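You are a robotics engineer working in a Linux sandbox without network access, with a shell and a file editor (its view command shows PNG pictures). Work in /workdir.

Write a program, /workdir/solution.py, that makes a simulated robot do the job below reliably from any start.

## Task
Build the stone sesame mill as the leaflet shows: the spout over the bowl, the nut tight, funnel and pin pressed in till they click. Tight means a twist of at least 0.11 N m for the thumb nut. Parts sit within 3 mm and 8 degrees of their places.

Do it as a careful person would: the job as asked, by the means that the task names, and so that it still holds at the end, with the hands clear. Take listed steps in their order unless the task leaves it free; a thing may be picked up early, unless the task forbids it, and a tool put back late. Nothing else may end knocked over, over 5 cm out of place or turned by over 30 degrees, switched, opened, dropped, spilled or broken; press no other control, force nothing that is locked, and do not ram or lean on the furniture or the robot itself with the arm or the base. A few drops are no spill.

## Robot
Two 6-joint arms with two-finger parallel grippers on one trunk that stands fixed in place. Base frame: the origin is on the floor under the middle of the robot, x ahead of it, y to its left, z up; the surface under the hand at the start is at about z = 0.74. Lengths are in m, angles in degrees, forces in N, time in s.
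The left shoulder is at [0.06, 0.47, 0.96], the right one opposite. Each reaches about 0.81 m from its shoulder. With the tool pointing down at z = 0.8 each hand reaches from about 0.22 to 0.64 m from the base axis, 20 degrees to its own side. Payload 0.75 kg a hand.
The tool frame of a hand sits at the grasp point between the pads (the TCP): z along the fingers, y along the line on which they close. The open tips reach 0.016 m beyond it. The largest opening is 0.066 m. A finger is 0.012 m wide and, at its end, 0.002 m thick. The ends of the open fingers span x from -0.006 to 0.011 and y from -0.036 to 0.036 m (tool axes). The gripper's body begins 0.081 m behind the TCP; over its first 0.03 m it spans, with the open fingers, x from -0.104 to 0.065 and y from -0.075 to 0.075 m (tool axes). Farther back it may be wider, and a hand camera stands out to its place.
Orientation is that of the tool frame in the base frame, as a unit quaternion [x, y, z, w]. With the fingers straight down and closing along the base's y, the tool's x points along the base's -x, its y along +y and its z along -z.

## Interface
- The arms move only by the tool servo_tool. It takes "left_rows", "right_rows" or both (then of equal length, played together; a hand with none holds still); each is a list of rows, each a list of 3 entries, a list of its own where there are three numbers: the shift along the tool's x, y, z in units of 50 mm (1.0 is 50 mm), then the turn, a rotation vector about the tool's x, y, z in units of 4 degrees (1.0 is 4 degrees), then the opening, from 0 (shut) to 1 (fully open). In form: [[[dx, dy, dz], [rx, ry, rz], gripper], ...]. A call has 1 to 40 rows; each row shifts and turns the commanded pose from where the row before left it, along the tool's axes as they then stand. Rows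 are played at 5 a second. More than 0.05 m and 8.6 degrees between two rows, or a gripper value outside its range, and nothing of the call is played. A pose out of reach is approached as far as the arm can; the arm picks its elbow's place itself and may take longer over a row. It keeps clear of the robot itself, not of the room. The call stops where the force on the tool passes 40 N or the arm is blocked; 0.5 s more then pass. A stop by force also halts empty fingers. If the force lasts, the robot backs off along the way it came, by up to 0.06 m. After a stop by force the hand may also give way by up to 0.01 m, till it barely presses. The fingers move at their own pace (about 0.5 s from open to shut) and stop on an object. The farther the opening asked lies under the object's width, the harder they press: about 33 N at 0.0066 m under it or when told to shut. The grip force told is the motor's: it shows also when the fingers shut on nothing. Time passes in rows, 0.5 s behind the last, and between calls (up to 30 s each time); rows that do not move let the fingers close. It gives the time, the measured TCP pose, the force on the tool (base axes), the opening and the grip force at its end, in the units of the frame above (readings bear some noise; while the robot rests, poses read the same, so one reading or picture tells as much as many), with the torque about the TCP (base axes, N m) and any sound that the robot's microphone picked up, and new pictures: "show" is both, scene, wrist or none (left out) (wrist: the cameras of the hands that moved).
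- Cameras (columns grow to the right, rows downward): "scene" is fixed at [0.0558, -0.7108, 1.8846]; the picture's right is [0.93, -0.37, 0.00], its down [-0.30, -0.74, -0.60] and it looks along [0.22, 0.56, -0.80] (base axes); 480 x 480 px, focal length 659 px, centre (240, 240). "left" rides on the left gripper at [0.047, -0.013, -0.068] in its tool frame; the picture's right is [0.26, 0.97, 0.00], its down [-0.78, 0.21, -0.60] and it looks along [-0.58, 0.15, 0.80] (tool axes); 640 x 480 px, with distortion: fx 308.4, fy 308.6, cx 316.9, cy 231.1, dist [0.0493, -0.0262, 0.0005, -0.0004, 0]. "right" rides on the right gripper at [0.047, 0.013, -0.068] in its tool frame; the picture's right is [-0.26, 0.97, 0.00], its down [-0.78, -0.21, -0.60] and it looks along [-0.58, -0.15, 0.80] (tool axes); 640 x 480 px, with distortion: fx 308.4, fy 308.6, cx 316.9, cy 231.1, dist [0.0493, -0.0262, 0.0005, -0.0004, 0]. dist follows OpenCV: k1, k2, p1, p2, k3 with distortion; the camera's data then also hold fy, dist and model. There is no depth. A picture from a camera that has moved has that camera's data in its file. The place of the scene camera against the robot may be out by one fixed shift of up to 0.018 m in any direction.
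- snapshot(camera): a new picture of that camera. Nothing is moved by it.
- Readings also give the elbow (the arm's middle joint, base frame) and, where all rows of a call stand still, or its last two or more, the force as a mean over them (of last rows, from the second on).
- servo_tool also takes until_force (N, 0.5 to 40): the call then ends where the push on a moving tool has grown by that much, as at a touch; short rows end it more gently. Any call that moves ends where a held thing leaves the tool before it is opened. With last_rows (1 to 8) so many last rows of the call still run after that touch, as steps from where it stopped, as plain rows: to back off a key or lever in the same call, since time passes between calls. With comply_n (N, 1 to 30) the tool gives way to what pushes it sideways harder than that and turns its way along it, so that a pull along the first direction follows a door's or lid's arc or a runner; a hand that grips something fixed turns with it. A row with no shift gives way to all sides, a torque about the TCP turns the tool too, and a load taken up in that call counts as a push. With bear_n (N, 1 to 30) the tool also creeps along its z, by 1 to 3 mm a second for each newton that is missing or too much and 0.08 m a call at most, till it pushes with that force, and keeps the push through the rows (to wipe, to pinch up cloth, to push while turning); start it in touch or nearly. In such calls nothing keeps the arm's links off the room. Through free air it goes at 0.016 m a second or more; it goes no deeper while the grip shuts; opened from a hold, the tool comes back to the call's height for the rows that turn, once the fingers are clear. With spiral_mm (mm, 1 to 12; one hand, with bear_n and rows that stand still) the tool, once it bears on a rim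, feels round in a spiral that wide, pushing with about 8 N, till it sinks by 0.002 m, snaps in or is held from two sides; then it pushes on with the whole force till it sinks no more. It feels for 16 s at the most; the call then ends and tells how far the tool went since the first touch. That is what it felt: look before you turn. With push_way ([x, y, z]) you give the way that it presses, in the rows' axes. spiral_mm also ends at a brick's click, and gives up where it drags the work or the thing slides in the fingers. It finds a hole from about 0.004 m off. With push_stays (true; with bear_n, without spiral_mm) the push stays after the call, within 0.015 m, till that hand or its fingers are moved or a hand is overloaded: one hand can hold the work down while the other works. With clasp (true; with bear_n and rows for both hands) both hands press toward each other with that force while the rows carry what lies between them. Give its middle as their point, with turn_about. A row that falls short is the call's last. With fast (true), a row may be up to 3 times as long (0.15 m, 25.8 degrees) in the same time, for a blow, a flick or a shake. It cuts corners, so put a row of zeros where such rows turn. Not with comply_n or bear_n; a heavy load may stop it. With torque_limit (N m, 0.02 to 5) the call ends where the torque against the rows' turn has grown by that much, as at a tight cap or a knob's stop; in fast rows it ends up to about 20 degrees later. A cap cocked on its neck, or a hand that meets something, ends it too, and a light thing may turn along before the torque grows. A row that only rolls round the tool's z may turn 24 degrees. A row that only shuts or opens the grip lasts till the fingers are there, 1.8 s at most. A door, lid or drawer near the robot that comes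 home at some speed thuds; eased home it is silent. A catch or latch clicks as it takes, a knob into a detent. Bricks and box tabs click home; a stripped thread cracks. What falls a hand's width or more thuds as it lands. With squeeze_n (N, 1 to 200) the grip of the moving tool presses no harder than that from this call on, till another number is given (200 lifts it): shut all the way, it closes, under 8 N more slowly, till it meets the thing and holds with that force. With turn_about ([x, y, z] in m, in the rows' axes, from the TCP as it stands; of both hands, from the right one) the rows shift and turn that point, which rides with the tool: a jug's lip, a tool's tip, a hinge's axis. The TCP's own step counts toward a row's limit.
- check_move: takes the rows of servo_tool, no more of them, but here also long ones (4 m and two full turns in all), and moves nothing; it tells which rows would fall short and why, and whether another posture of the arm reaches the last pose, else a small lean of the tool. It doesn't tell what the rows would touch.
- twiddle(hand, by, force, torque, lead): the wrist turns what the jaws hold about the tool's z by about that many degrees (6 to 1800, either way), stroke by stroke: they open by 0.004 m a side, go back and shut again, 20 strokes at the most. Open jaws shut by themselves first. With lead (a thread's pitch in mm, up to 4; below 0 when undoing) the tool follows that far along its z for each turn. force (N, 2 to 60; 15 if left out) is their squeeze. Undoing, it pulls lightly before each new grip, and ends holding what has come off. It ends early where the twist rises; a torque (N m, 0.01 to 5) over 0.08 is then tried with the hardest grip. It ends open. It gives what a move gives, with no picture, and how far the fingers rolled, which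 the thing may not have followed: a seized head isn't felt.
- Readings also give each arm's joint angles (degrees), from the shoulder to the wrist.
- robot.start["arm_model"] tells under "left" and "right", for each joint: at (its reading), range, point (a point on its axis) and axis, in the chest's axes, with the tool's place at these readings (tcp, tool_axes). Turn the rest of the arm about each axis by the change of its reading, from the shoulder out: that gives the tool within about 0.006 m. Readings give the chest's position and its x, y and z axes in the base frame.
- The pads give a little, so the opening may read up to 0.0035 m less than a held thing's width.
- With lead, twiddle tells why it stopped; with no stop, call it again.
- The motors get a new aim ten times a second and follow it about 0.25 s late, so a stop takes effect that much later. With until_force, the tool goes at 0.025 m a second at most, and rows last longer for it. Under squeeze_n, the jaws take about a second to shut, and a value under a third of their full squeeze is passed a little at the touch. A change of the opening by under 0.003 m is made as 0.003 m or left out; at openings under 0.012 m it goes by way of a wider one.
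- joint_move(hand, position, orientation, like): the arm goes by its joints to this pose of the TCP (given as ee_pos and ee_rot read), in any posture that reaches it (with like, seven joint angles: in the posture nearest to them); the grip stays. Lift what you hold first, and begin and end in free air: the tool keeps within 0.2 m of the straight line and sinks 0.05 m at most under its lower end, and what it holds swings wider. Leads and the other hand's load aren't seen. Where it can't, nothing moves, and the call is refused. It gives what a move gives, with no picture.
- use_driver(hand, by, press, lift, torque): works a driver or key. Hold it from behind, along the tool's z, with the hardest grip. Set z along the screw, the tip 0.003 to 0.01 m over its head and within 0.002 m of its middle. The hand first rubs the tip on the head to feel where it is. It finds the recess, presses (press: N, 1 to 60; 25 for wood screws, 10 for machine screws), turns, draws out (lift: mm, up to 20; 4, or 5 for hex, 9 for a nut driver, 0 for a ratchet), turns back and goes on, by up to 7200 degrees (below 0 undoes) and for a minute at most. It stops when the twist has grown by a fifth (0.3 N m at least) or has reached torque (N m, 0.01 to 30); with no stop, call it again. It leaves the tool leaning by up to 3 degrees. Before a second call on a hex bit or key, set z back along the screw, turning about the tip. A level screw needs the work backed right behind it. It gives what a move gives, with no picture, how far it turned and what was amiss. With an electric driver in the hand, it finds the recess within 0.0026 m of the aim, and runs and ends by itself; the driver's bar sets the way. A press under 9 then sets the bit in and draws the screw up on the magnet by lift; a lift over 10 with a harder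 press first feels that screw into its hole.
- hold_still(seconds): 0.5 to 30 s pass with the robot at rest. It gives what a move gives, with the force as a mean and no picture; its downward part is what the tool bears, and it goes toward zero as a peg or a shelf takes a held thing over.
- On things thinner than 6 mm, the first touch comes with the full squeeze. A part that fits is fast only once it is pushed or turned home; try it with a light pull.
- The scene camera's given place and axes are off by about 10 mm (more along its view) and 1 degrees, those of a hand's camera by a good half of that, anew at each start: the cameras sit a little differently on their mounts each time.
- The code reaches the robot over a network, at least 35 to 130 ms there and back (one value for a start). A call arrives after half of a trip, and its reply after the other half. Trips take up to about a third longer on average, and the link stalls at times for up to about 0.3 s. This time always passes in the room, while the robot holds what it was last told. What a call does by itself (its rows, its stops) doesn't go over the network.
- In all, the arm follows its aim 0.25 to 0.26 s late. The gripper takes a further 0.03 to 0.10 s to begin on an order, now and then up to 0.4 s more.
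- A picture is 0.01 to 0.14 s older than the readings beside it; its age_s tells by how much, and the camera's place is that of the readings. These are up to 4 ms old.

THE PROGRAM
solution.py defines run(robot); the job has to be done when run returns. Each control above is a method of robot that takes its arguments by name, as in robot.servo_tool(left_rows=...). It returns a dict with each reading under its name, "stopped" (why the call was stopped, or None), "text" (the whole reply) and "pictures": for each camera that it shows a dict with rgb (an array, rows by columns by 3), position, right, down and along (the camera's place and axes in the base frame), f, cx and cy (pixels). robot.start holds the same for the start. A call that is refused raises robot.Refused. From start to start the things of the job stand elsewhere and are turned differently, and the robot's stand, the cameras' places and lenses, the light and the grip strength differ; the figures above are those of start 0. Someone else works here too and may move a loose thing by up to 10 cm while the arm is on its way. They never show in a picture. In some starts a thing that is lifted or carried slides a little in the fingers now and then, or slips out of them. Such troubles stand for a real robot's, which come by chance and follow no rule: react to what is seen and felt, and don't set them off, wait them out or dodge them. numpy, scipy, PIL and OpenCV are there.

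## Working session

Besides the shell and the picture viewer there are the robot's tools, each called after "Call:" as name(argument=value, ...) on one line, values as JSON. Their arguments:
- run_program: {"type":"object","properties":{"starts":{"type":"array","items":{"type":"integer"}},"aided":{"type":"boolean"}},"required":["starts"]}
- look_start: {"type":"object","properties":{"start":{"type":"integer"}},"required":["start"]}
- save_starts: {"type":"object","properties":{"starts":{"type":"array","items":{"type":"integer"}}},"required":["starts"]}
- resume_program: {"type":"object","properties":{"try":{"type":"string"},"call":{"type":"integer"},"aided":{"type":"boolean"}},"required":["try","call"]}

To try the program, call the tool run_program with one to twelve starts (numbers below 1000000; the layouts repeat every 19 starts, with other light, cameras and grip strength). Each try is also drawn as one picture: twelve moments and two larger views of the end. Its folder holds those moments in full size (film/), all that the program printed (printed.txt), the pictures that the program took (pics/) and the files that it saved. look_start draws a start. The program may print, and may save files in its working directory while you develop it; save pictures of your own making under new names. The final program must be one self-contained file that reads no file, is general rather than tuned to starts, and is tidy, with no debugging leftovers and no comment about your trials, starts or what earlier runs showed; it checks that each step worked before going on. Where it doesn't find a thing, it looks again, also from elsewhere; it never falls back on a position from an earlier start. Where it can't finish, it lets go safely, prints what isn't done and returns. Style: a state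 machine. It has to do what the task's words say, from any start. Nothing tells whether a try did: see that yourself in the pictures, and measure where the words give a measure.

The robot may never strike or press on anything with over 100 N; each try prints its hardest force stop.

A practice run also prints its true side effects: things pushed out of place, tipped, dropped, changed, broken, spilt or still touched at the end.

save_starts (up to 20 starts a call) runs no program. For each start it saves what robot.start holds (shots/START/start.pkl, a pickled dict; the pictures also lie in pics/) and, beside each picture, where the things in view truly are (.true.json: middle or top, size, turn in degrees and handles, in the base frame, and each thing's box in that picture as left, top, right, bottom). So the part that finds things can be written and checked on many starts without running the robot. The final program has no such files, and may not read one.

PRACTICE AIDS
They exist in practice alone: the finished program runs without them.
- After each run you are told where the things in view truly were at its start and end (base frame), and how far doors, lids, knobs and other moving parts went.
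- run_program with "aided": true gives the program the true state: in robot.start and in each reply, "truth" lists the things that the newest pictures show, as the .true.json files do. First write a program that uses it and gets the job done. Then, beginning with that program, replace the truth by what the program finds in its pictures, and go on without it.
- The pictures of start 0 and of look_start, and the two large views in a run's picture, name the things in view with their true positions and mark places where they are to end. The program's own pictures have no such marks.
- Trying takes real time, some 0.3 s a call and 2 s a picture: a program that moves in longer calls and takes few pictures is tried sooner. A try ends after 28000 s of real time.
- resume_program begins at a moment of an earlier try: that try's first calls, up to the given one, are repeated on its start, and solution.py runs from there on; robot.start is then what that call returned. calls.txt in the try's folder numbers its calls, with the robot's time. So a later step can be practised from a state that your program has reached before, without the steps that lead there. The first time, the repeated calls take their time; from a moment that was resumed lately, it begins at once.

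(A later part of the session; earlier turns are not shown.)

```bash
cd /workdir; wc -l src/*.py; cat src/80_build.py
```

```text
    32 src/00_head.py
   131 src/10_geom.py
   148 src/20_arm.py
    82 src/30_view.py
   114 src/35_calib.py
   108 src/40_shape.py
    78 src/42_parts.py
   142 src/45_fit.py
   220 src/50_find.py
   140 src/55_scene.py
   236 src/60_plan.py
   122 src/70_work.py
   498 src/80_build.py
  2051 total
# ---------------------------------------------------------------- the job

@dataclass(frozen=True)
class Seat:
    """Where a part belongs: on which thing and how far along that one's x and z. From `entry` above that place
    it slides on, and its opening catches within `play`; from `ready` above it, it needs no more carrying (all in mm)."""
    on: Kind
    x: float
    z: float
    entry: float
    play: float
    ready: float = 3.5


# In the leaflet's order. The base's x, and the runner's once it is on, point toward the bowl.
SEATS = {bowl: Seat(base, 110, 22, 4, 2.5), pan: Seat(base, 0, 66, 106, 3.5), bed: Seat(base, 0, 80, 92, 3.5),
         runner: Seat(base, 0, 104, 68, 3.2), collar: Seat(runner, 0, 42, 26, 3.0), nut: Seat(runner, 0, 54, 14, 1.8, 10.5),
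         funnel: Seat(runner, -36, 16.3, 12, 1.8, 8.5), pin: Seat(runner, 36, 16.1, 12, 1.8, 8.5), grip: Seat(pin, 0, 16, 40, 2.2)}
THREAD_PITCH, TIGHT = 1.25 * MM, 0.11
PUSHES = (4, 8, 11, 14, 17, 20, 23, 26)
PATIENCE = 7
# Where to try in turn, in units of a seat's play: along the hand camera's line of sight and across it.
PROBES = [(0, 0), (0, 0), (1, 0), (-1, 0), (0, 1), (0, -1), (2, 0), (-2, 0), (1, 1), (-1, -1), (1, -1), (-1, 1)]


class State(Enum):
    SURVEY = auto()
    FIND_MILL = auto()
    CHOOSE = auto()
    LOCATE = auto()
    PLAN = auto()
    AIM = auto()
    PICK = auto()
    CARRY = auto()
    ENTER = auto()
    LOWER = auto()
    PRESS = auto()
    RELEASE = auto()
    ALIGN = auto()
    TIGHTEN = auto()
    VERIFY = auto()
    RECOVER = auto()
    FINISH = auto()


class Builder(Worker):
    """The state machine. Each state is the method of its name and returns the next state."""

    def __init__(self, robot):
        super().__init__(robot)
        self.robot, self.built, self.mill_moved = robot, [], False
        self.kind, self.move, self.arm = None, None, self.arms[0]
        self.alignments, self.clicks_before, self.tight, self.complaint = 0, 0, False, ""

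    def run(self, state=State.SURVEY):
        while state is not None:
            plog(state.name, self.kind.name if self.kind else '', 'n', self.robot.n, 't %.0f' % (time.time() - T0))  # DEV
            checkpoint(self, state)  # DEV
            try:
                state = getattr(self, state.name.lower())()
            except (Trouble, self.robot.Refused) as trouble:
                plog('TROUBLE', trouble)  # DEV
                self.troubles[self.kind] += 1
                self.complaint = str(trouble)
                self.mill_moved |= state in (State.ALIGN, State.TIGHTEN, State.PRESS, State.VERIFY)
                state = None if state is State.FINISH else State.RECOVER

    # ---- helpers

    def clicked(self):
        """Whether a click was heard since the part was brought to its seat."""
        return sum(arm.clicks for arm in self.arms) > self.clicks_before

    def seat(self, kind):
        seat = SEATS[kind]
        return self.scene.poses[seat.on] @ upright([seat.x * MM, 0, seat.z * MM])

    def turned_by(self, kind):
        """How far a part is turned about the vertical from the way it belongs."""
        return wrapped(bearing(self.seat(kind).R.T @ self.scene.poses[kind].R[:, 0]), kind.period)

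    def shift_mill(self, kind, pose):
        """Puts one piece of the mill at a pose in the scene, and with it the rest. The runner turns by itself."""
        poses = self.scene.poses
        change, shift = pose @ poses[kind].inverse(), pose.p - poses[kind].p
        for piece in [base] + self.built:
            rides = kind is base or (kind is runner and piece in (funnel, pin, grip))
            poses[piece] = change @ poses[piece] if rides else poses[piece].moved(shift)
        poses[kind] = pose

    def find_base(self, views):
        """Finds the base in pictures of the whole table; returns close ones of it."""
        self.scene.poses.setdefault(base, upright([0, 0, 0]))
        fit = Finder(views, {}).find(base, self.scene.table)
        if fit is None:
            raise Trouble("the base isn't found")
        self.shift_mill(base, fit.pose)
        spindle = fit.pose.place([0, 0, 0.11])
        return [view for arm in self.arms[::-1] for view in self.look(arm, spindle, 0.19, [(-35, 15), (0, 32), (35, 15)])]

    def watch_mill(self):
        """Makes sure that the idle hand's camera still shows the base in its place."""
        fit = self.refit(base, [self.partner(self.arm).snapshot()], freedom(3, 1, 0.2, 2))
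        self.mill_moved = not convincing(fit) or np.linalg.norm(fit.pose.p - self.scene.poses[base].p) > 6 * MM
        if self.mill_moved:
            raise Trouble("the base isn't where it was")

    def holding(self):
        return self.move is not None and self.move.held is not None and self.move.arm.width > 4 * MM

    def check_hold(self):
        """Measures how the part lies in the fingers, where it may have slid."""
        arm, taken = self.move.arm, self.move.taken
        if not self.holding():
            raise Trouble(f"the {self.kind.name} has left the fingers")
        view = arm.snapshot()

        def fit_from(guess, slide, tip, searches):
            spread = np.diag(np.r_[np.array([slide, 0.8, slide]) * MM, np.radians([0.8, tip, 0.8])])
            return fit_shape(self.kind.shape, guess, [(view, arm.camera_mount())], np.c_[spread, np.r_[0, 0, 0, 0.04 * guess.axis]], (), searches)

        fit, slid = fit_from(taken, 0.8, 1.5, 1), fit_from(taken, 4, 9, 2)
        plog('   in hand sup %.2f/%.2f' % (fit.support, slid.support), (taken.p * 1e3).round(1), 'moved', ((fit.pose.p - taken.p) * 1e3).round(1), turn_of(fit.pose.R @ taken.R.T).round(1), 'wide', ((slid.pose.p - taken.p) * 1e3).round(1), turn_of(slid.pose.R @ taken.R.T).round(1), 'w %.1f' % (arm.width * 1e3))  # DEV
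        if slid.support > fit.support + 0.08:
            self.move.taken, fit = slid.pose, slid
        KEEP.append((self.kind, view.tool @ fit.pose, [view]))  # DEV
        self.move.held = fit.pose

    def height(self):
        """How far the held part is above its goal."""
        return ((self.move.arm.pose @ self.move.held).p - self.move.goal.p)[2]

    def above(self, height):
        """The tool pose that holds the part so far above its goal."""
        way = self.move.goal.axis if self.move.to_seat else UP
        return self.move.goal.moved(height * way) @ self.move.held.inverse()

    def wiggle(self, height):
        """Rocks the part about its axis and round a small circle while leading it down to a height."""
        phases = np.linspace(0, 2 * np.pi, 25)
        sways = [upright(about_z(np.degrees(3 * phase)) @ [1.5 * MM * np.sin(phase / 2), 0, height], 4 * np.sin(2 * phase))
                 for phase in phases]
        self.move.arm.follow([self.move.arm.joints_for(self.move.goal @ sway @ self.move.held.inverse()) for sway in sways])

    def reach_for(self, kind, arm, grasp, hold):
        """Brings the open fingers to a part where it sits on the mill. The pin may lean while it is loose."""
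        pose, self.arm, arm.opening = self.scene.poses[kind], arm, hold.opening
        self.travel(arm, arm.joints_for((pose @ grasp).moved(0.04 * UP)))
        fit = self.refit(kind, [arm.snapshot()], freedom(1, 1.5, 4 if kind is pin else 0.1, 0.1), 2)
        if not convincing(fit):
            raise Trouble(f"the {kind.name} isn't where it was")
        self.scene.poses[kind] = Pose(fit.pose.place(4 * MM * UP) - 4 * MM * UP, pose.R)
        arm.come_down(self.scene.poses[kind] @ grasp, (1.2 if hold.plunge else 1.8) * MM)

    def let_go(self, rise=0.04):
        self.arm.load = 0.0
        if not self.arm.opening:
            self.arm.grip(self.arm.width + 0.0123)
        self.arm.glide(self.arm.pose.moved(rise * UP), rest=0)

    def securing(self):
        """The state that follows once the part is on its seat."""
        if self.kind is nut and not self.tight:
            return State.TIGHTEN
        return State.PRESS if self.kind in PRESSES and not self.clicked() else State.VERIFY

    def inspect_seat(self):
        """The part's pose if it is on its seat or has got stuck above it, else None."""
        kind, seat, entry = self.kind, self.seat(self.kind), SEATS[self.kind].entry * MM
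        views = self.close_ups = self.look_at(self.arm, kind, seat.moved(0.3 * entry * UP), 20)
        fit = max((fit_shape(kind.shape, seat.moved(height * UP), in_room(views), freedom(1.5, 3, 2, 2), self.others(kind, seat))
                   for height in np.arange(0, entry, 6 * MM)), key=lambda fit: fit.support)
        plog('   on seat sup %.2f' % fit.support, ((fit.pose.p - seat.p) * 1e3).round(1), 'tilt %.1f' % angle_between(fit.pose.axis, UP))  # DEV
        KEEP.append((kind, fit.pose, views))  # DEV
        if not convincing(fit):
            return None
        return oriented(kind, fit.pose, in_room(views), self.others(kind, seat)) if kind.period else squared(kind, fit.pose)

    def put_aside(self):
        """Changes the move so that it ends where the part was taken, or on free ground."""
        origin = self.scene.poses[self.kind]
        places = itertools.chain([origin] * int(self.scene.hover(self.kind, origin) < 5 * MM), self.planner.stopovers(self.kind))
        move = next(filter(None, (self.planner.leaving(self.kind, self.move, place) for place in places)), None)
        self.move = replace(move or replace(self.move, goal=origin), to_seat=False)
        return State.CARRY

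    # ---- states

    def survey(self):
        """Calibrates the arms from pictures of the table and finds the things on it."""
        scene, views = self.scene, self.overview()
        calibrate(self.arms, views, 10)
        miss, _ = calibrate(self.arms, views, 0.7)
        if miss > 0.6:
            raise Trouble("the pictures don't agree with each other")
        for arm in self.arms:
            arm.cast = colour_cast([view for view in views if view.arm is arm])
        scene.map_table(Mosaic(views, TABLE_TOP, CELL))
        close = self.find_base(views)
        _, marks = calibrate(self.arms, views + close, 0.7)
        self.shift_mill(base, self.refit(base, close, freedom(2, 2, 0.3, 1), 2).pose)
        scene.map_clutter(marks)
        dumpviews('survey.pkl', self.arms, views + close, points=marks)  # DEV
        finder = Finder(views, {})
        for kind in FIXED[1:] + LOOSE:
            finder.boards = scene.boards
            fit = finder.find(kind, scene.room_for(kind))
            plog('   find', kind.name, finder.log, TRUTH.get(TN.get(kind), {}).get('centre'))  # DEV
            if fit is not None:
                scene.poses[kind] = squared(kind, fit.pose)
        return State.CHOOSE

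    def find_mill(self):
        close = self.find_base(self.overview())
        fit = self.refit(base, close, freedom(2, 1, 0.2, 1), 2)
        if not convincing(fit):
            raise Trouble("the base isn't found")
        self.shift_mill(base, fit.pose)
        self.mill_moved = False
        return State.CHOOSE

    def choose(self):
        self.kind, self.move = next((kind for kind in SEATS if kind not in self.built), None), None
        if self.kind is None or self.troubles[self.kind] > PATIENCE:
            return State.FINISH
        return State.FIND_MILL if self.mill_moved else State.LOCATE

    def locate(self):
        """Finds out just how the part lies, wherever it has got to."""
        kind, last, seat, pose = self.kind, self.scene.poses.get(self.kind), self.seat(self.kind), None
        if last is not None and np.hypot(*(last.p - seat.p)[:2]) < 0.02:
            pose = self.inspect_seat()
            if pose is not None and kind is not bowl and (pose.p - seat.p)[2] < SEATS[kind].ready * MM:
                self.scene.poses[kind] = pose
                return self.securing()
        elif last is not None:
            pose = self.inspect(kind, last, self.move and self.move.arm)
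        if pose is None:
            self.scene.poses.pop(kind, None)
            pose = self.search(kind, last and middle_of(kind, last))
        if pose is None:
            self.scene.poses[kind], self.mill_moved = seat, True
            raise Trouble(f"the {kind.name} isn't found")
        self.scene.poses[kind] = pose
        return State.PLAN

    def plan(self):
        """Chooses arm and grasp. An arm grasps best what it has seen itself."""
        self.planner.whim = 0.1 * self.troubles[self.kind]
        again, self.move = self.move is not None, self.planner.move(self.kind, self.seat(self.kind))
        if self.move is None:
            raise Trouble(f"no grasp takes the {self.kind.name} to its place")
        plog('   move %.1f' % self.move.worth, self.move.arm.side, self.move.to_seat, 'lean %.0f' % angle_between(self.move.grasp.axis, -UP), (self.move.grasp.p * 1e3).round(1))  # DEV
        self.arm = self.move.arm
        if self.close_ups[0].arm is not self.arm and not again:
            return State.LOCATE
        return State.AIM if self.move.to_seat else State.PICK

    def aim(self):
        """Measures the seat with the camera of the hand that will bring the part."""
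        kind, move, carrier = self.kind, self.move, SEATS[self.kind].on
        spin = self.seat(kind).inverse() @ move.goal
        views = self.look_at(move.arm, *((kind, move.goal) if kind is bowl else (carrier, self.scene.poses[carrier])), 18)
        fit = self.refit(carrier, views, freedom(2, 1, 1.5 if carrier is pin else 0.2, 4 if carrier is runner else 1), 2)
        if not convincing(fit):
            self.mill_moved = True
            raise Trouble(f"the {carrier.name} isn't where it was")
        self.shift_mill(carrier, fit.pose)
        move.goal = self.seat(kind) @ spin
        plog('   runner turned by %.1f' % self.turned_by(runner)) if carrier is runner else None  # DEV
        if kind in PRESSES and abs(self.turned_by(runner)) > 2.5 + 0.1 * self.alignments and not self.troubles[kind]:
            return State.ALIGN
        return State.PICK

    def pick(self):
        kind, move, hold = self.kind, self.move, HOLDS[self.kind]
        arm, pose = move.arm, self.scene.poses[kind]
        rise, arm.opening = self.planner.rise(kind, pose), hold.opening
        self.travel(arm, arm.joints_for((pose @ move.grasp).moved((rise + 0.012) * UP)))
        self.watch_mill()
        arm.glide((pose @ move.grasp).moved(0.032 * UP))
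        arm.learn(0.55)
        view = arm.snapshot()
        fit = self.refit(kind, [view], freedom(1.5, 0.7, 0.5, 1))
        if not convincing(fit, 0.7 * self.doubt(kind)) or np.linalg.norm(fit.pose.p - pose.p) > 4 * MM:
            raise Trouble(f"the {kind.name} isn't where it was")
        views = [view] + [seen for seen in self.close_ups if seen.arm is arm and np.linalg.norm(fit.pose.p - pose.p) < 2 * MM]
        tool = self.refit(kind, views, freedom(1.5, 0.7, 0.5, 2)).pose @ move.grasp
        arm.come_down(tool, 1.8 * MM)
        view = arm.snapshot()
        taken = view.tool.inverse() @ self.refit(kind, [view] + views, freedom(1.5, 0.7, 0.5, 2)).pose
        arm.grip(0.0, hold.squeeze)
        st(arm, 'shut')  # DEV
        if not max(hold.width - 8 * MM, 4 * MM) < arm.width < hold.width + 4 * MM:
            raise Trouble(f"the fingers missed the {kind.name}")
        move.held = move.taken = taken.moved([0, -taken.place(move.grasp.p * UP)[1], 0])
        arm.load = hold.weight
        arm.glide(tool.moved(rise * UP), rest=2)
        self.check_hold()
        return State.CARRY

    def carry(self):
        """Brings the part over its goal."""
        kind, arm = self.kind, self.move.arm
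        rise = self.planner.rise(kind, self.move.goal) + 0.008
        self.travel(arm, arm.joints_for(self.above(rise)), kind, self.move.held)
        st(arm, 'over')  # DEV
        self.check_hold()
        if not self.move.to_seat:
            return State.LOWER
        self.watch_mill()
        return State.ENTER

    def enter(self):
        """Feels for the seat's opening, a little to one side after another, till the part slides on."""
        kind, move, arm = self.kind, self.move, self.move.arm
        entry, play, goal = SEATS[kind].entry * MM, SEATS[kind].play * MM, move.goal
        self.clicks_before = sum(arm.clicks for arm in self.arms)
        sight = about_z(bearing(goal.p - (arm.pose @ arm.camera_mount()).p))
        for along, across in PROBES:
            move.goal = goal.moved(sight @ [along * play, across * play, 0])
            arm.come_down(self.above(entry + 5 * MM), 0.7 * play)
            arm.glide(self.above(max(entry - 8 * MM, -3 * MM)), step=0.003, push=1.5)
            st(arm, 'probe %d %d h %.1f' % (along, across, self.height() * 1e3))  # DEV
            if kind is bowl or self.height() < entry - 3.8 * MM:
                return State.RELEASE if kind is nut else State.LOWER
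            arm.glide(self.above(entry + 0.03))
            self.check_hold()
        move.goal = goal
        raise Trouble(f"the {kind.name} doesn't go on")

    def lower(self):
        """Leads the part down till it rests, rocking it where it catches."""
        arm, stuck = self.move.arm, 0
        ready = (SEATS[self.kind].ready if self.move.to_seat else Seat.ready) * MM
        while self.height() > (ready - 0.5 * MM if stuck else 1 * MM) and stuck < 3:
            before = self.height()
            if stuck and self.move.to_seat:
                self.wiggle(max(before - 0.016, ready - 0.0115))
            else:
                arm.glide(self.above(max(before - 0.022, ready - 0.0085)), step=0.004)
            stuck = stuck + 1 if before - self.height() < 2 * MM else 0
            st(arm, 'h %.1f stuck %d' % (self.height() * 1e3, stuck))  # DEV
        return State.RELEASE

    def release(self):
        kind, move, arm = self.kind, self.move, self.move.arm
        place = Pose(self.seat(kind).p, move.goal.R) if move.to_seat else move.goal
        self.scene.poses[kind] = place.moved(max(self.height(), 0) * UP)
        arm.load = 0.0
        arm.relax(self.above(self.height() - 1 * MM))
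        st(arm, 'eased')  # DEV
        move.held = None
        self.let_go(self.planner.rise(kind, move.goal))
        return self.securing() if move.to_seat else State.CHOOSE

    def align(self):
        """Turns the runner by its boss toward where the hole for the pin faces the bowl."""
        self.alignments += 1
        if self.alignments > 14:
            raise Trouble("the runner stone doesn't turn")
        pose, (arm, run) = self.scene.poses[runner], self.planner.stroke(runner)
        span = 10 * (len(run.p) - 1)
        angle = np.clip(self.turned_by(runner), -span, span)
        grasp = run[round((span - angle) / 20)]
        self.reach_for(runner, arm, grasp, HOLDS[runner])
        arm.grip(0.0, 20)
        arc = [self.scene.poses[runner] @ upright([0, 0, 0], -part) for part in np.linspace(0, angle, int(abs(angle) / 5) + 2)]
        arm.follow([arm.joints_for(step @ grasp) for step in arc], twist=-0.1 * np.sign(angle), rest=2)
        st(arm, 'aligned by %.1f' % angle)  # DEV
        self.scene.poses[runner] = pose
        self.shift_mill(runner, Pose(pose.p, arc[-1].R))
        self.let_go()
        return State.VERIFY if self.kind is runner else State.PLAN

    def press(self):
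        """Sets a stiff arm on the part, holds it upright and pushes harder and harder till it clicks."""
        kind, hold = self.kind, PRESSES[self.kind]
        self.scene.poses[kind] = Pose(self.scene.poses[kind].p, self.seat(kind).R)
        arm, grasp = self.planner.pressing(kind)
        plog('   pressing', arm.side, 'lean %.0f' % angle_between(grasp.axis, -UP), arm.joints_for(self.scene.poses[self.kind] @ grasp).round(0))  # DEV
        self.reach_for(kind, arm, grasp, hold)
        tool = self.scene.poses[kind] @ grasp
        if hold.squeeze:
            arm.grip(0.0, hold.squeeze)
            fit = self.refit(kind, [arm.snapshot()], freedom(1, 1, 4, 0.1), 2)
            if convincing(fit, 0.12):
                tool = arm.pose.turned(swing(fit.pose.axis, UP), fit.pose.place(4 * MM * UP))
        tool = tool.moved(-hold.plunge * UP)
        arm.glide(tool, step=0.002)
        for push in PUSHES:
            sunk = (tool.p - arm.pose.p)[2]
            if self.clicked() or sunk > 0.012 or np.hypot(*arm.lag[:2]) > 5.5 * MM or arm.reply[arm.side + "_force"][2] > 31:
                break
            sways = [about_z(phase) @ [1.5 * MM, 0, 0] for phase in range(0, 360, 45) if push > 16] + [np.zeros(3)]
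            arm.follow([arm.joints_for(tool.moved(sway - max(sunk, 0) * UP)) for sway in sways], push=push, rest=2)
            st(arm, 'push %d sunk %.1f' % (push, sunk * 1e3))  # DEV
        arm.relax(arm.pose)
        self.let_go()
        if not self.clicked():
            raise Trouble(f"the {kind.name} doesn't click")
        return State.VERIFY

    def tighten(self):
        """Runs the nut down stroke by stroke till it has twice borne well over the twist asked for.

        The twist is what the hand reads beyond its friction at the same point of a free stroke; the first is made with
        open fingers. They slip on the nut before the mill turns along, so their squeeze is raised only as far as needed.
        """
        arm, run = self.planner.stroke(nut)
        self.reach_for(nut, arm, run[0], HOLDS[nut])
        plog('   stroke', arm.side, len(run.p))  # DEV
        pose, floor, step = self.scene.poses[nut], self.seat(nut).p[2], THREAD_PITCH / len(HEADINGS)
        friction, stalls, squeeze, due = defaultdict(list), [0.0, 0.0], 0.0, pose.p[2] + 1.5 * MM
        while squeeze < 50:
            height, postures, stalled = min(pose.p[2], due) - floor, list(arm.joints_for(pose @ run)), False
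            twists = []  # DEV
            for reached in range(2, len(postures), 2):
                arm.follow(postures[reached - 1:reached + 1], push=1.5)
                reading = arm.reply[arm.side + "_moment"][2]
                friction[reached] += [reading] * int(not squeeze or height > 3 * MM)
                twist = reading - np.median(friction[reached])
                twists.append(round(float(twist), 2))  # DEV
                if twist > 0.08 and height <= 3 * MM:
                    stalls, stalled = sorted(stalls + [twist]), True
                    break
            st(arm, 'stroke h %.2f %s squeeze %.0f grip %s yaw %s' % (height * 1e3, twists, squeeze, arm.reply[arm.side + '_finger_force'], TRUTH.get('thumb nut', {}).get('yaw')))  # DEV
            self.tight = stalls[-2] > (1.6 if squeeze < 28 else 1.15) * TIGHT
            if self.tight:
                self.let_go()
                return State.VERIFY
            sunk = step * reached * (squeeze and not stalled)
            pose, due = pose.moved(-sunk * UP * (pose.p[2] > floor)), due - max(sunk, step * len(postures) / 2)
            arm.grip(HOLDS[nut].opening)
            arm.follow(list(arm.joints_for(pose @ run))[reached::-1], rest=2)
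            arm.learn(0.4)
            self.scene.poses[nut] = pose
            seen = self.refit(nut, [arm.snapshot()], freedom(0.6, 1.2, 0.1, 0.1))
            if not convincing(seen):
                raise Trouble("the thumb nut isn't on the spindle")
            pose = pose.moved(0.4 * (seen.pose.p - pose.p) * UP)
            squeeze = 8 if height > 5.5 * MM else max(11, squeeze * (1.17 if stalled or height < 1 * MM else 1))
            arm.grip(0.0, squeeze)
        raise Trouble("the thumb nut doesn't come tight")

    def verify(self):
        """Looks whether the part sits in its place."""
        kind, seat = self.kind, self.seat(self.kind)
        self.scene.poses[kind] = Pose(seat.p, self.scene.poses[kind].R) if kind is runner else seat
        views = self.look_at(self.arm, kind, seat, 25)
        if kind is bowl:
            self.shift_mill(base, self.refit(base, views, freedom(1.5, 1.5, 0.2, 0.5)).pose)
            self.scene.poses[kind] = seat = self.seat(kind)
        fit = self.refit(kind, views, freedom(1.5, 3, 3 if kind in (bowl, pin, grip) else 1.5, 3), 2)
        truth_rel(self, [kind, runner] if kind in (nut, funnel, pin, grip) else [kind])  # DEV
        if not convincing(fit) or np.linalg.norm(fit.pose.p - seat.p) > (2.9 if kind is bowl else 3.6) * MM:
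            raise Trouble(f"the {kind.name} isn't in its place")
        if kind is runner:
            seen = oriented(kind, fit.pose, in_room(views), self.others(kind, seat))
            self.scene.poses[kind] = seat @ upright([0, 0, 0], bearing(seat.R.T @ seen.R[:, 0]))
            plog('   turned by %.1f' % self.turned_by(runner), 'flecks %.3f' % fleck_depth(seen, in_room(views)))  # DEV
            if abs(self.turned_by(runner)) > 1.6 + 0.2 * self.alignments:
                return State.ALIGN
        if kind is pin:
            self.scene.poses[kind] = Pose(seat.p, fit.pose.R)
        self.built.append(kind)
        return State.CHOOSE

    def recover(self):
        """Gets the hand clear after a trouble, putting down what it holds, and takes the step up again."""
        kind, move, arm = self.kind, self.move, self.arm
        if kind is None or self.troubles[kind] > PATIENCE + 4:
            return State.FINISH if self.troubles[kind] > PATIENCE else State.SURVEY
        if self.holding():
            arm.glide(arm.pose.moved(self.planner.rise(kind, arm.pose @ move.held) * UP))
            return self.put_aside() if move.to_seat else State.CARRY
        if move is not None and move.held is not None:
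            lost, move.held = arm.pose @ move.held, None
            self.scene.poses[kind] = lost.moved(-self.scene.hover(kind, lost) * UP)
        if not arm.opening or self.scene.clearance(arm.tool_at([arm.q]), hand_cloud(arm.width))[0] < 0.015:
            self.let_go()
        return State.CHOOSE

    def finish(self):
        """Sets down whatever is still held, gets the hands clear and tells what is left undone."""
        missing = [kind.name for kind in SEATS if kind not in self.built]
        if missing:
            print(f"Not done: {', '.join(missing)}. The last trouble: {self.complaint}.")
        if self.holding():
            drop = self.scene.hover(self.kind, self.arm.pose @ self.move.held)
            with suppress(Stopped):
                self.arm.glide(self.arm.pose.moved(-drop * UP), until_force=15)
            self.let_go()
        for arm in self.arms:
            self.park(arm)
        truth_rel(self, list(SEATS))  # DEV
```

```bash
cd /workdir; cat src/70_work.py
```

```text
# ---------------------------------------------------------------- moving about and looking

# Survey poses of the left hand: x, y, heading, lean and sideways tilt. The right hand's are their mirror images.
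SURVEY = [(0.34, 0.19, -15, -20, 5), (0.37, 0.12, 65, -15, 20), (0.49, 0.07, 45, -25, 20), (0.51, 0.25, -80, -15, 0),
          (0.47, 0.52, -90, -20, -15), (0.32, 0.5, -85, -25, -10), (0.4, 0.55, -20, -25, 15), (0.36, 0.45, -10, -25, -20),
          (0.31, 0.44, 20, -15, 25)]
SURVEY_POSTURES = [inverse("left", Pose(np.array([x, y, 1.0]), leaning(heading, lean) @ turn([tilt, 0, 0])))
                   for x, y, heading, lean, tilt in SURVEY]
# An idle hand waits here, out of the way and facing the middle of the table.
PARKED = inverse("left", Pose(np.array([0.27, 0.4, 1.04]), leaning(-58, 28)))


def convincing(fit, doubt=0.0):
    return fit.support > 0.22 + doubt


class Worker:
    """Moves the arms through free air and keeps the scene up to date from their cameras."""

    def __init__(self, robot):
        self.arms = [Arm(robot, side) for side in ("left", "right")]
        self.scene = Scene()
        self.planner = Planner(self.arms, self.scene)
        self.close_ups, self.troubles = [], Counter()

    def doubt(self, kind):
        """Small shapes find chance edges easily and have to fit better; less so each time that they gave trouble."""
        return max(0.12 - 0.04 * self.troubles[kind], 0.0) * (kind.shape.radius < 0.025)

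    def partner(self, arm):
        return self.arms[1 - self.arms.index(arm)]

    def nearest(self, point):
        return min(self.arms, key=lambda arm: np.linalg.norm(SHOULDER[arm.side] - point))

    def go(self, arm, posture, kind=None, held=None):
        """Moves an arm to a posture, with a part of this kind in its fingers if one is given."""
        cloud = hand_cloud(max(arm.opening, arm.width))
        if kind:
            cloud = np.vstack([cloud, np.pad(held.place(kind.shape.points), ((0, 0), (0, 1)))])
        if arm.adrift:
            arm.anchor()
        arm.follow(self.planner.route(arm, posture, cloud, self.scene.supposing(kind, None), 0.6 if kind else 1.0), rest=2)
        arm.learn()

    def park(self, arm):
        if np.abs(arm.goal - PARKED * MIRROR[arm.side]).max() > 1:
            arm.opening = FULL_OPENING
            self.go(arm, PARKED * MIRROR[arm.side])

    def travel(self, arm, posture, kind=None, held=None):
        self.park(self.partner(arm))
        self.go(arm, posture, kind, held)

    def look(self, arm, target, distance, wishes):
        views, arm.opening = [], FULL_OPENING
        for tool in self.planner.vantages(arm, target, distance, wishes):
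            with suppress(Stopped):
                self.travel(arm, arm.joints_for(tool))
                views.append(arm.snapshot())
        return views

    def look_at(self, arm, kind, pose, lean):
        size = max(kind.shape.radius, 0.4 * kind.shape.height * (kind in LOOSE))
        return self.look(arm, middle_of(kind, pose), 0.11 + 1.2 * size, [(-35, lean), (35, lean)])

    def overview(self):
        views = []
        for arm, postures in zip(self.arms, (SURVEY_POSTURES, SURVEY_POSTURES[::-1])):
            arm.opening = FULL_OPENING
            for posture in postures:
                self.travel(arm, posture * MIRROR[arm.side])
                views.append(arm.snapshot())
        return views

    def others(self, kind, pose):
        """The things that may hide part of one at this pose."""
        return [(other.shape, place) for other, place in self.scene.poses.items()
                if other is not kind and other.shape.radius and np.linalg.norm((place.p - pose.p)[:2]) < 0.15]

    def refit(self, kind, views, spread, searches=1):
        pose = self.scene.poses[kind]
        fit = fit_shape(kind.shape, pose, in_room(views), spread, self.others(kind, pose), searches)
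        plog('   refit', kind.name, 'sup %.2f n %d' % (fit.support, fit.count), 'moved', ((fit.pose.p - pose.p) * 1e3).round(1), turn_of(fit.pose.R @ pose.R.T).round(1))  # DEV
        KEEP.append((kind, fit.pose, views))  # DEV
        return fit

    def inspect(self, kind, guess, arm=None):
        """Takes a close look at a loose thing; its pose, or None if it isn't there."""
        self.close_ups = self.look_at(arm or self.nearest(guess.p), kind, guess, 5)
        if not self.close_ups:
            return None
        lodgings = self.scene.lodgings(kind, middle_of(kind, guess)) if self.troubles[kind] and kind in (pan, bed, runner) else ()
        fit = fit_resting(kind, guess, in_room(self.close_ups), self.others(kind, guess), self.scene.hover, lodgings)
        plog('   inspect', kind.name, self.close_ups[0].arm.side, 'sup %.2f' % fit.support, 'moved', ((middle_of(kind, fit.pose) - middle_of(kind, guess)) * 1e3).round(1), 'tilt %.0f' % angle_between(fit.pose.axis, UP), 'yaw %.1f' % bearing(fit.pose.R[:, 0]), 'flecks %.3f' % fleck_depth(fit.pose, in_room(self.close_ups)) if kind is runner else '', 'hover %.1f' % (1e3 * self.scene.hover(kind, fit.pose)), middle_of(kind, fit.pose).round(4), TRUTH.get(TN[kind], {}).get('centre'), TRUTH.get(TN[kind], {}).get('yaw'))  # DEV
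        KEEP.append((kind, fit.pose, self.close_ups))  # DEV
        return squared(kind, fit.pose) if convincing(fit, self.doubt(kind)) else None

    def seek(self, kind, views, allowed):
        """Looks closely at the likeliest places of a loose thing in the views, till it is found."""
        finder, allowed = Finder(views, self.scene.boards), allowed & self.scene.room_for(kind)
        for _ in range(3):
            fit = finder.find(kind, allowed)
            plog('   seek', kind.name, finder.log)  # DEV
            if fit is None:
                return None
            pose = self.inspect(kind, fit.pose)
            if pose is not None:
                return pose
            allowed = allowed & (self.scene.distances(middle_of(kind, fit.pose)) > 0.025)
        return None

    def search(self, kind, near=None):
        """Finds a loose thing that isn't where it was: first round about, then on the whole table."""
        pose = None
        if near is not None:
            spot = np.r_[near[:2], TABLE_TOP]
            views = self.look(self.nearest(spot), spot, 0.26, [(-50, 0), (0, -15), (50, 0), (0, 20)])
            pose = self.seek(kind, views, self.scene.distances(spot) < 0.16) if views else None
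        return pose or self.seek(kind, self.overview(), self.scene.table)
```

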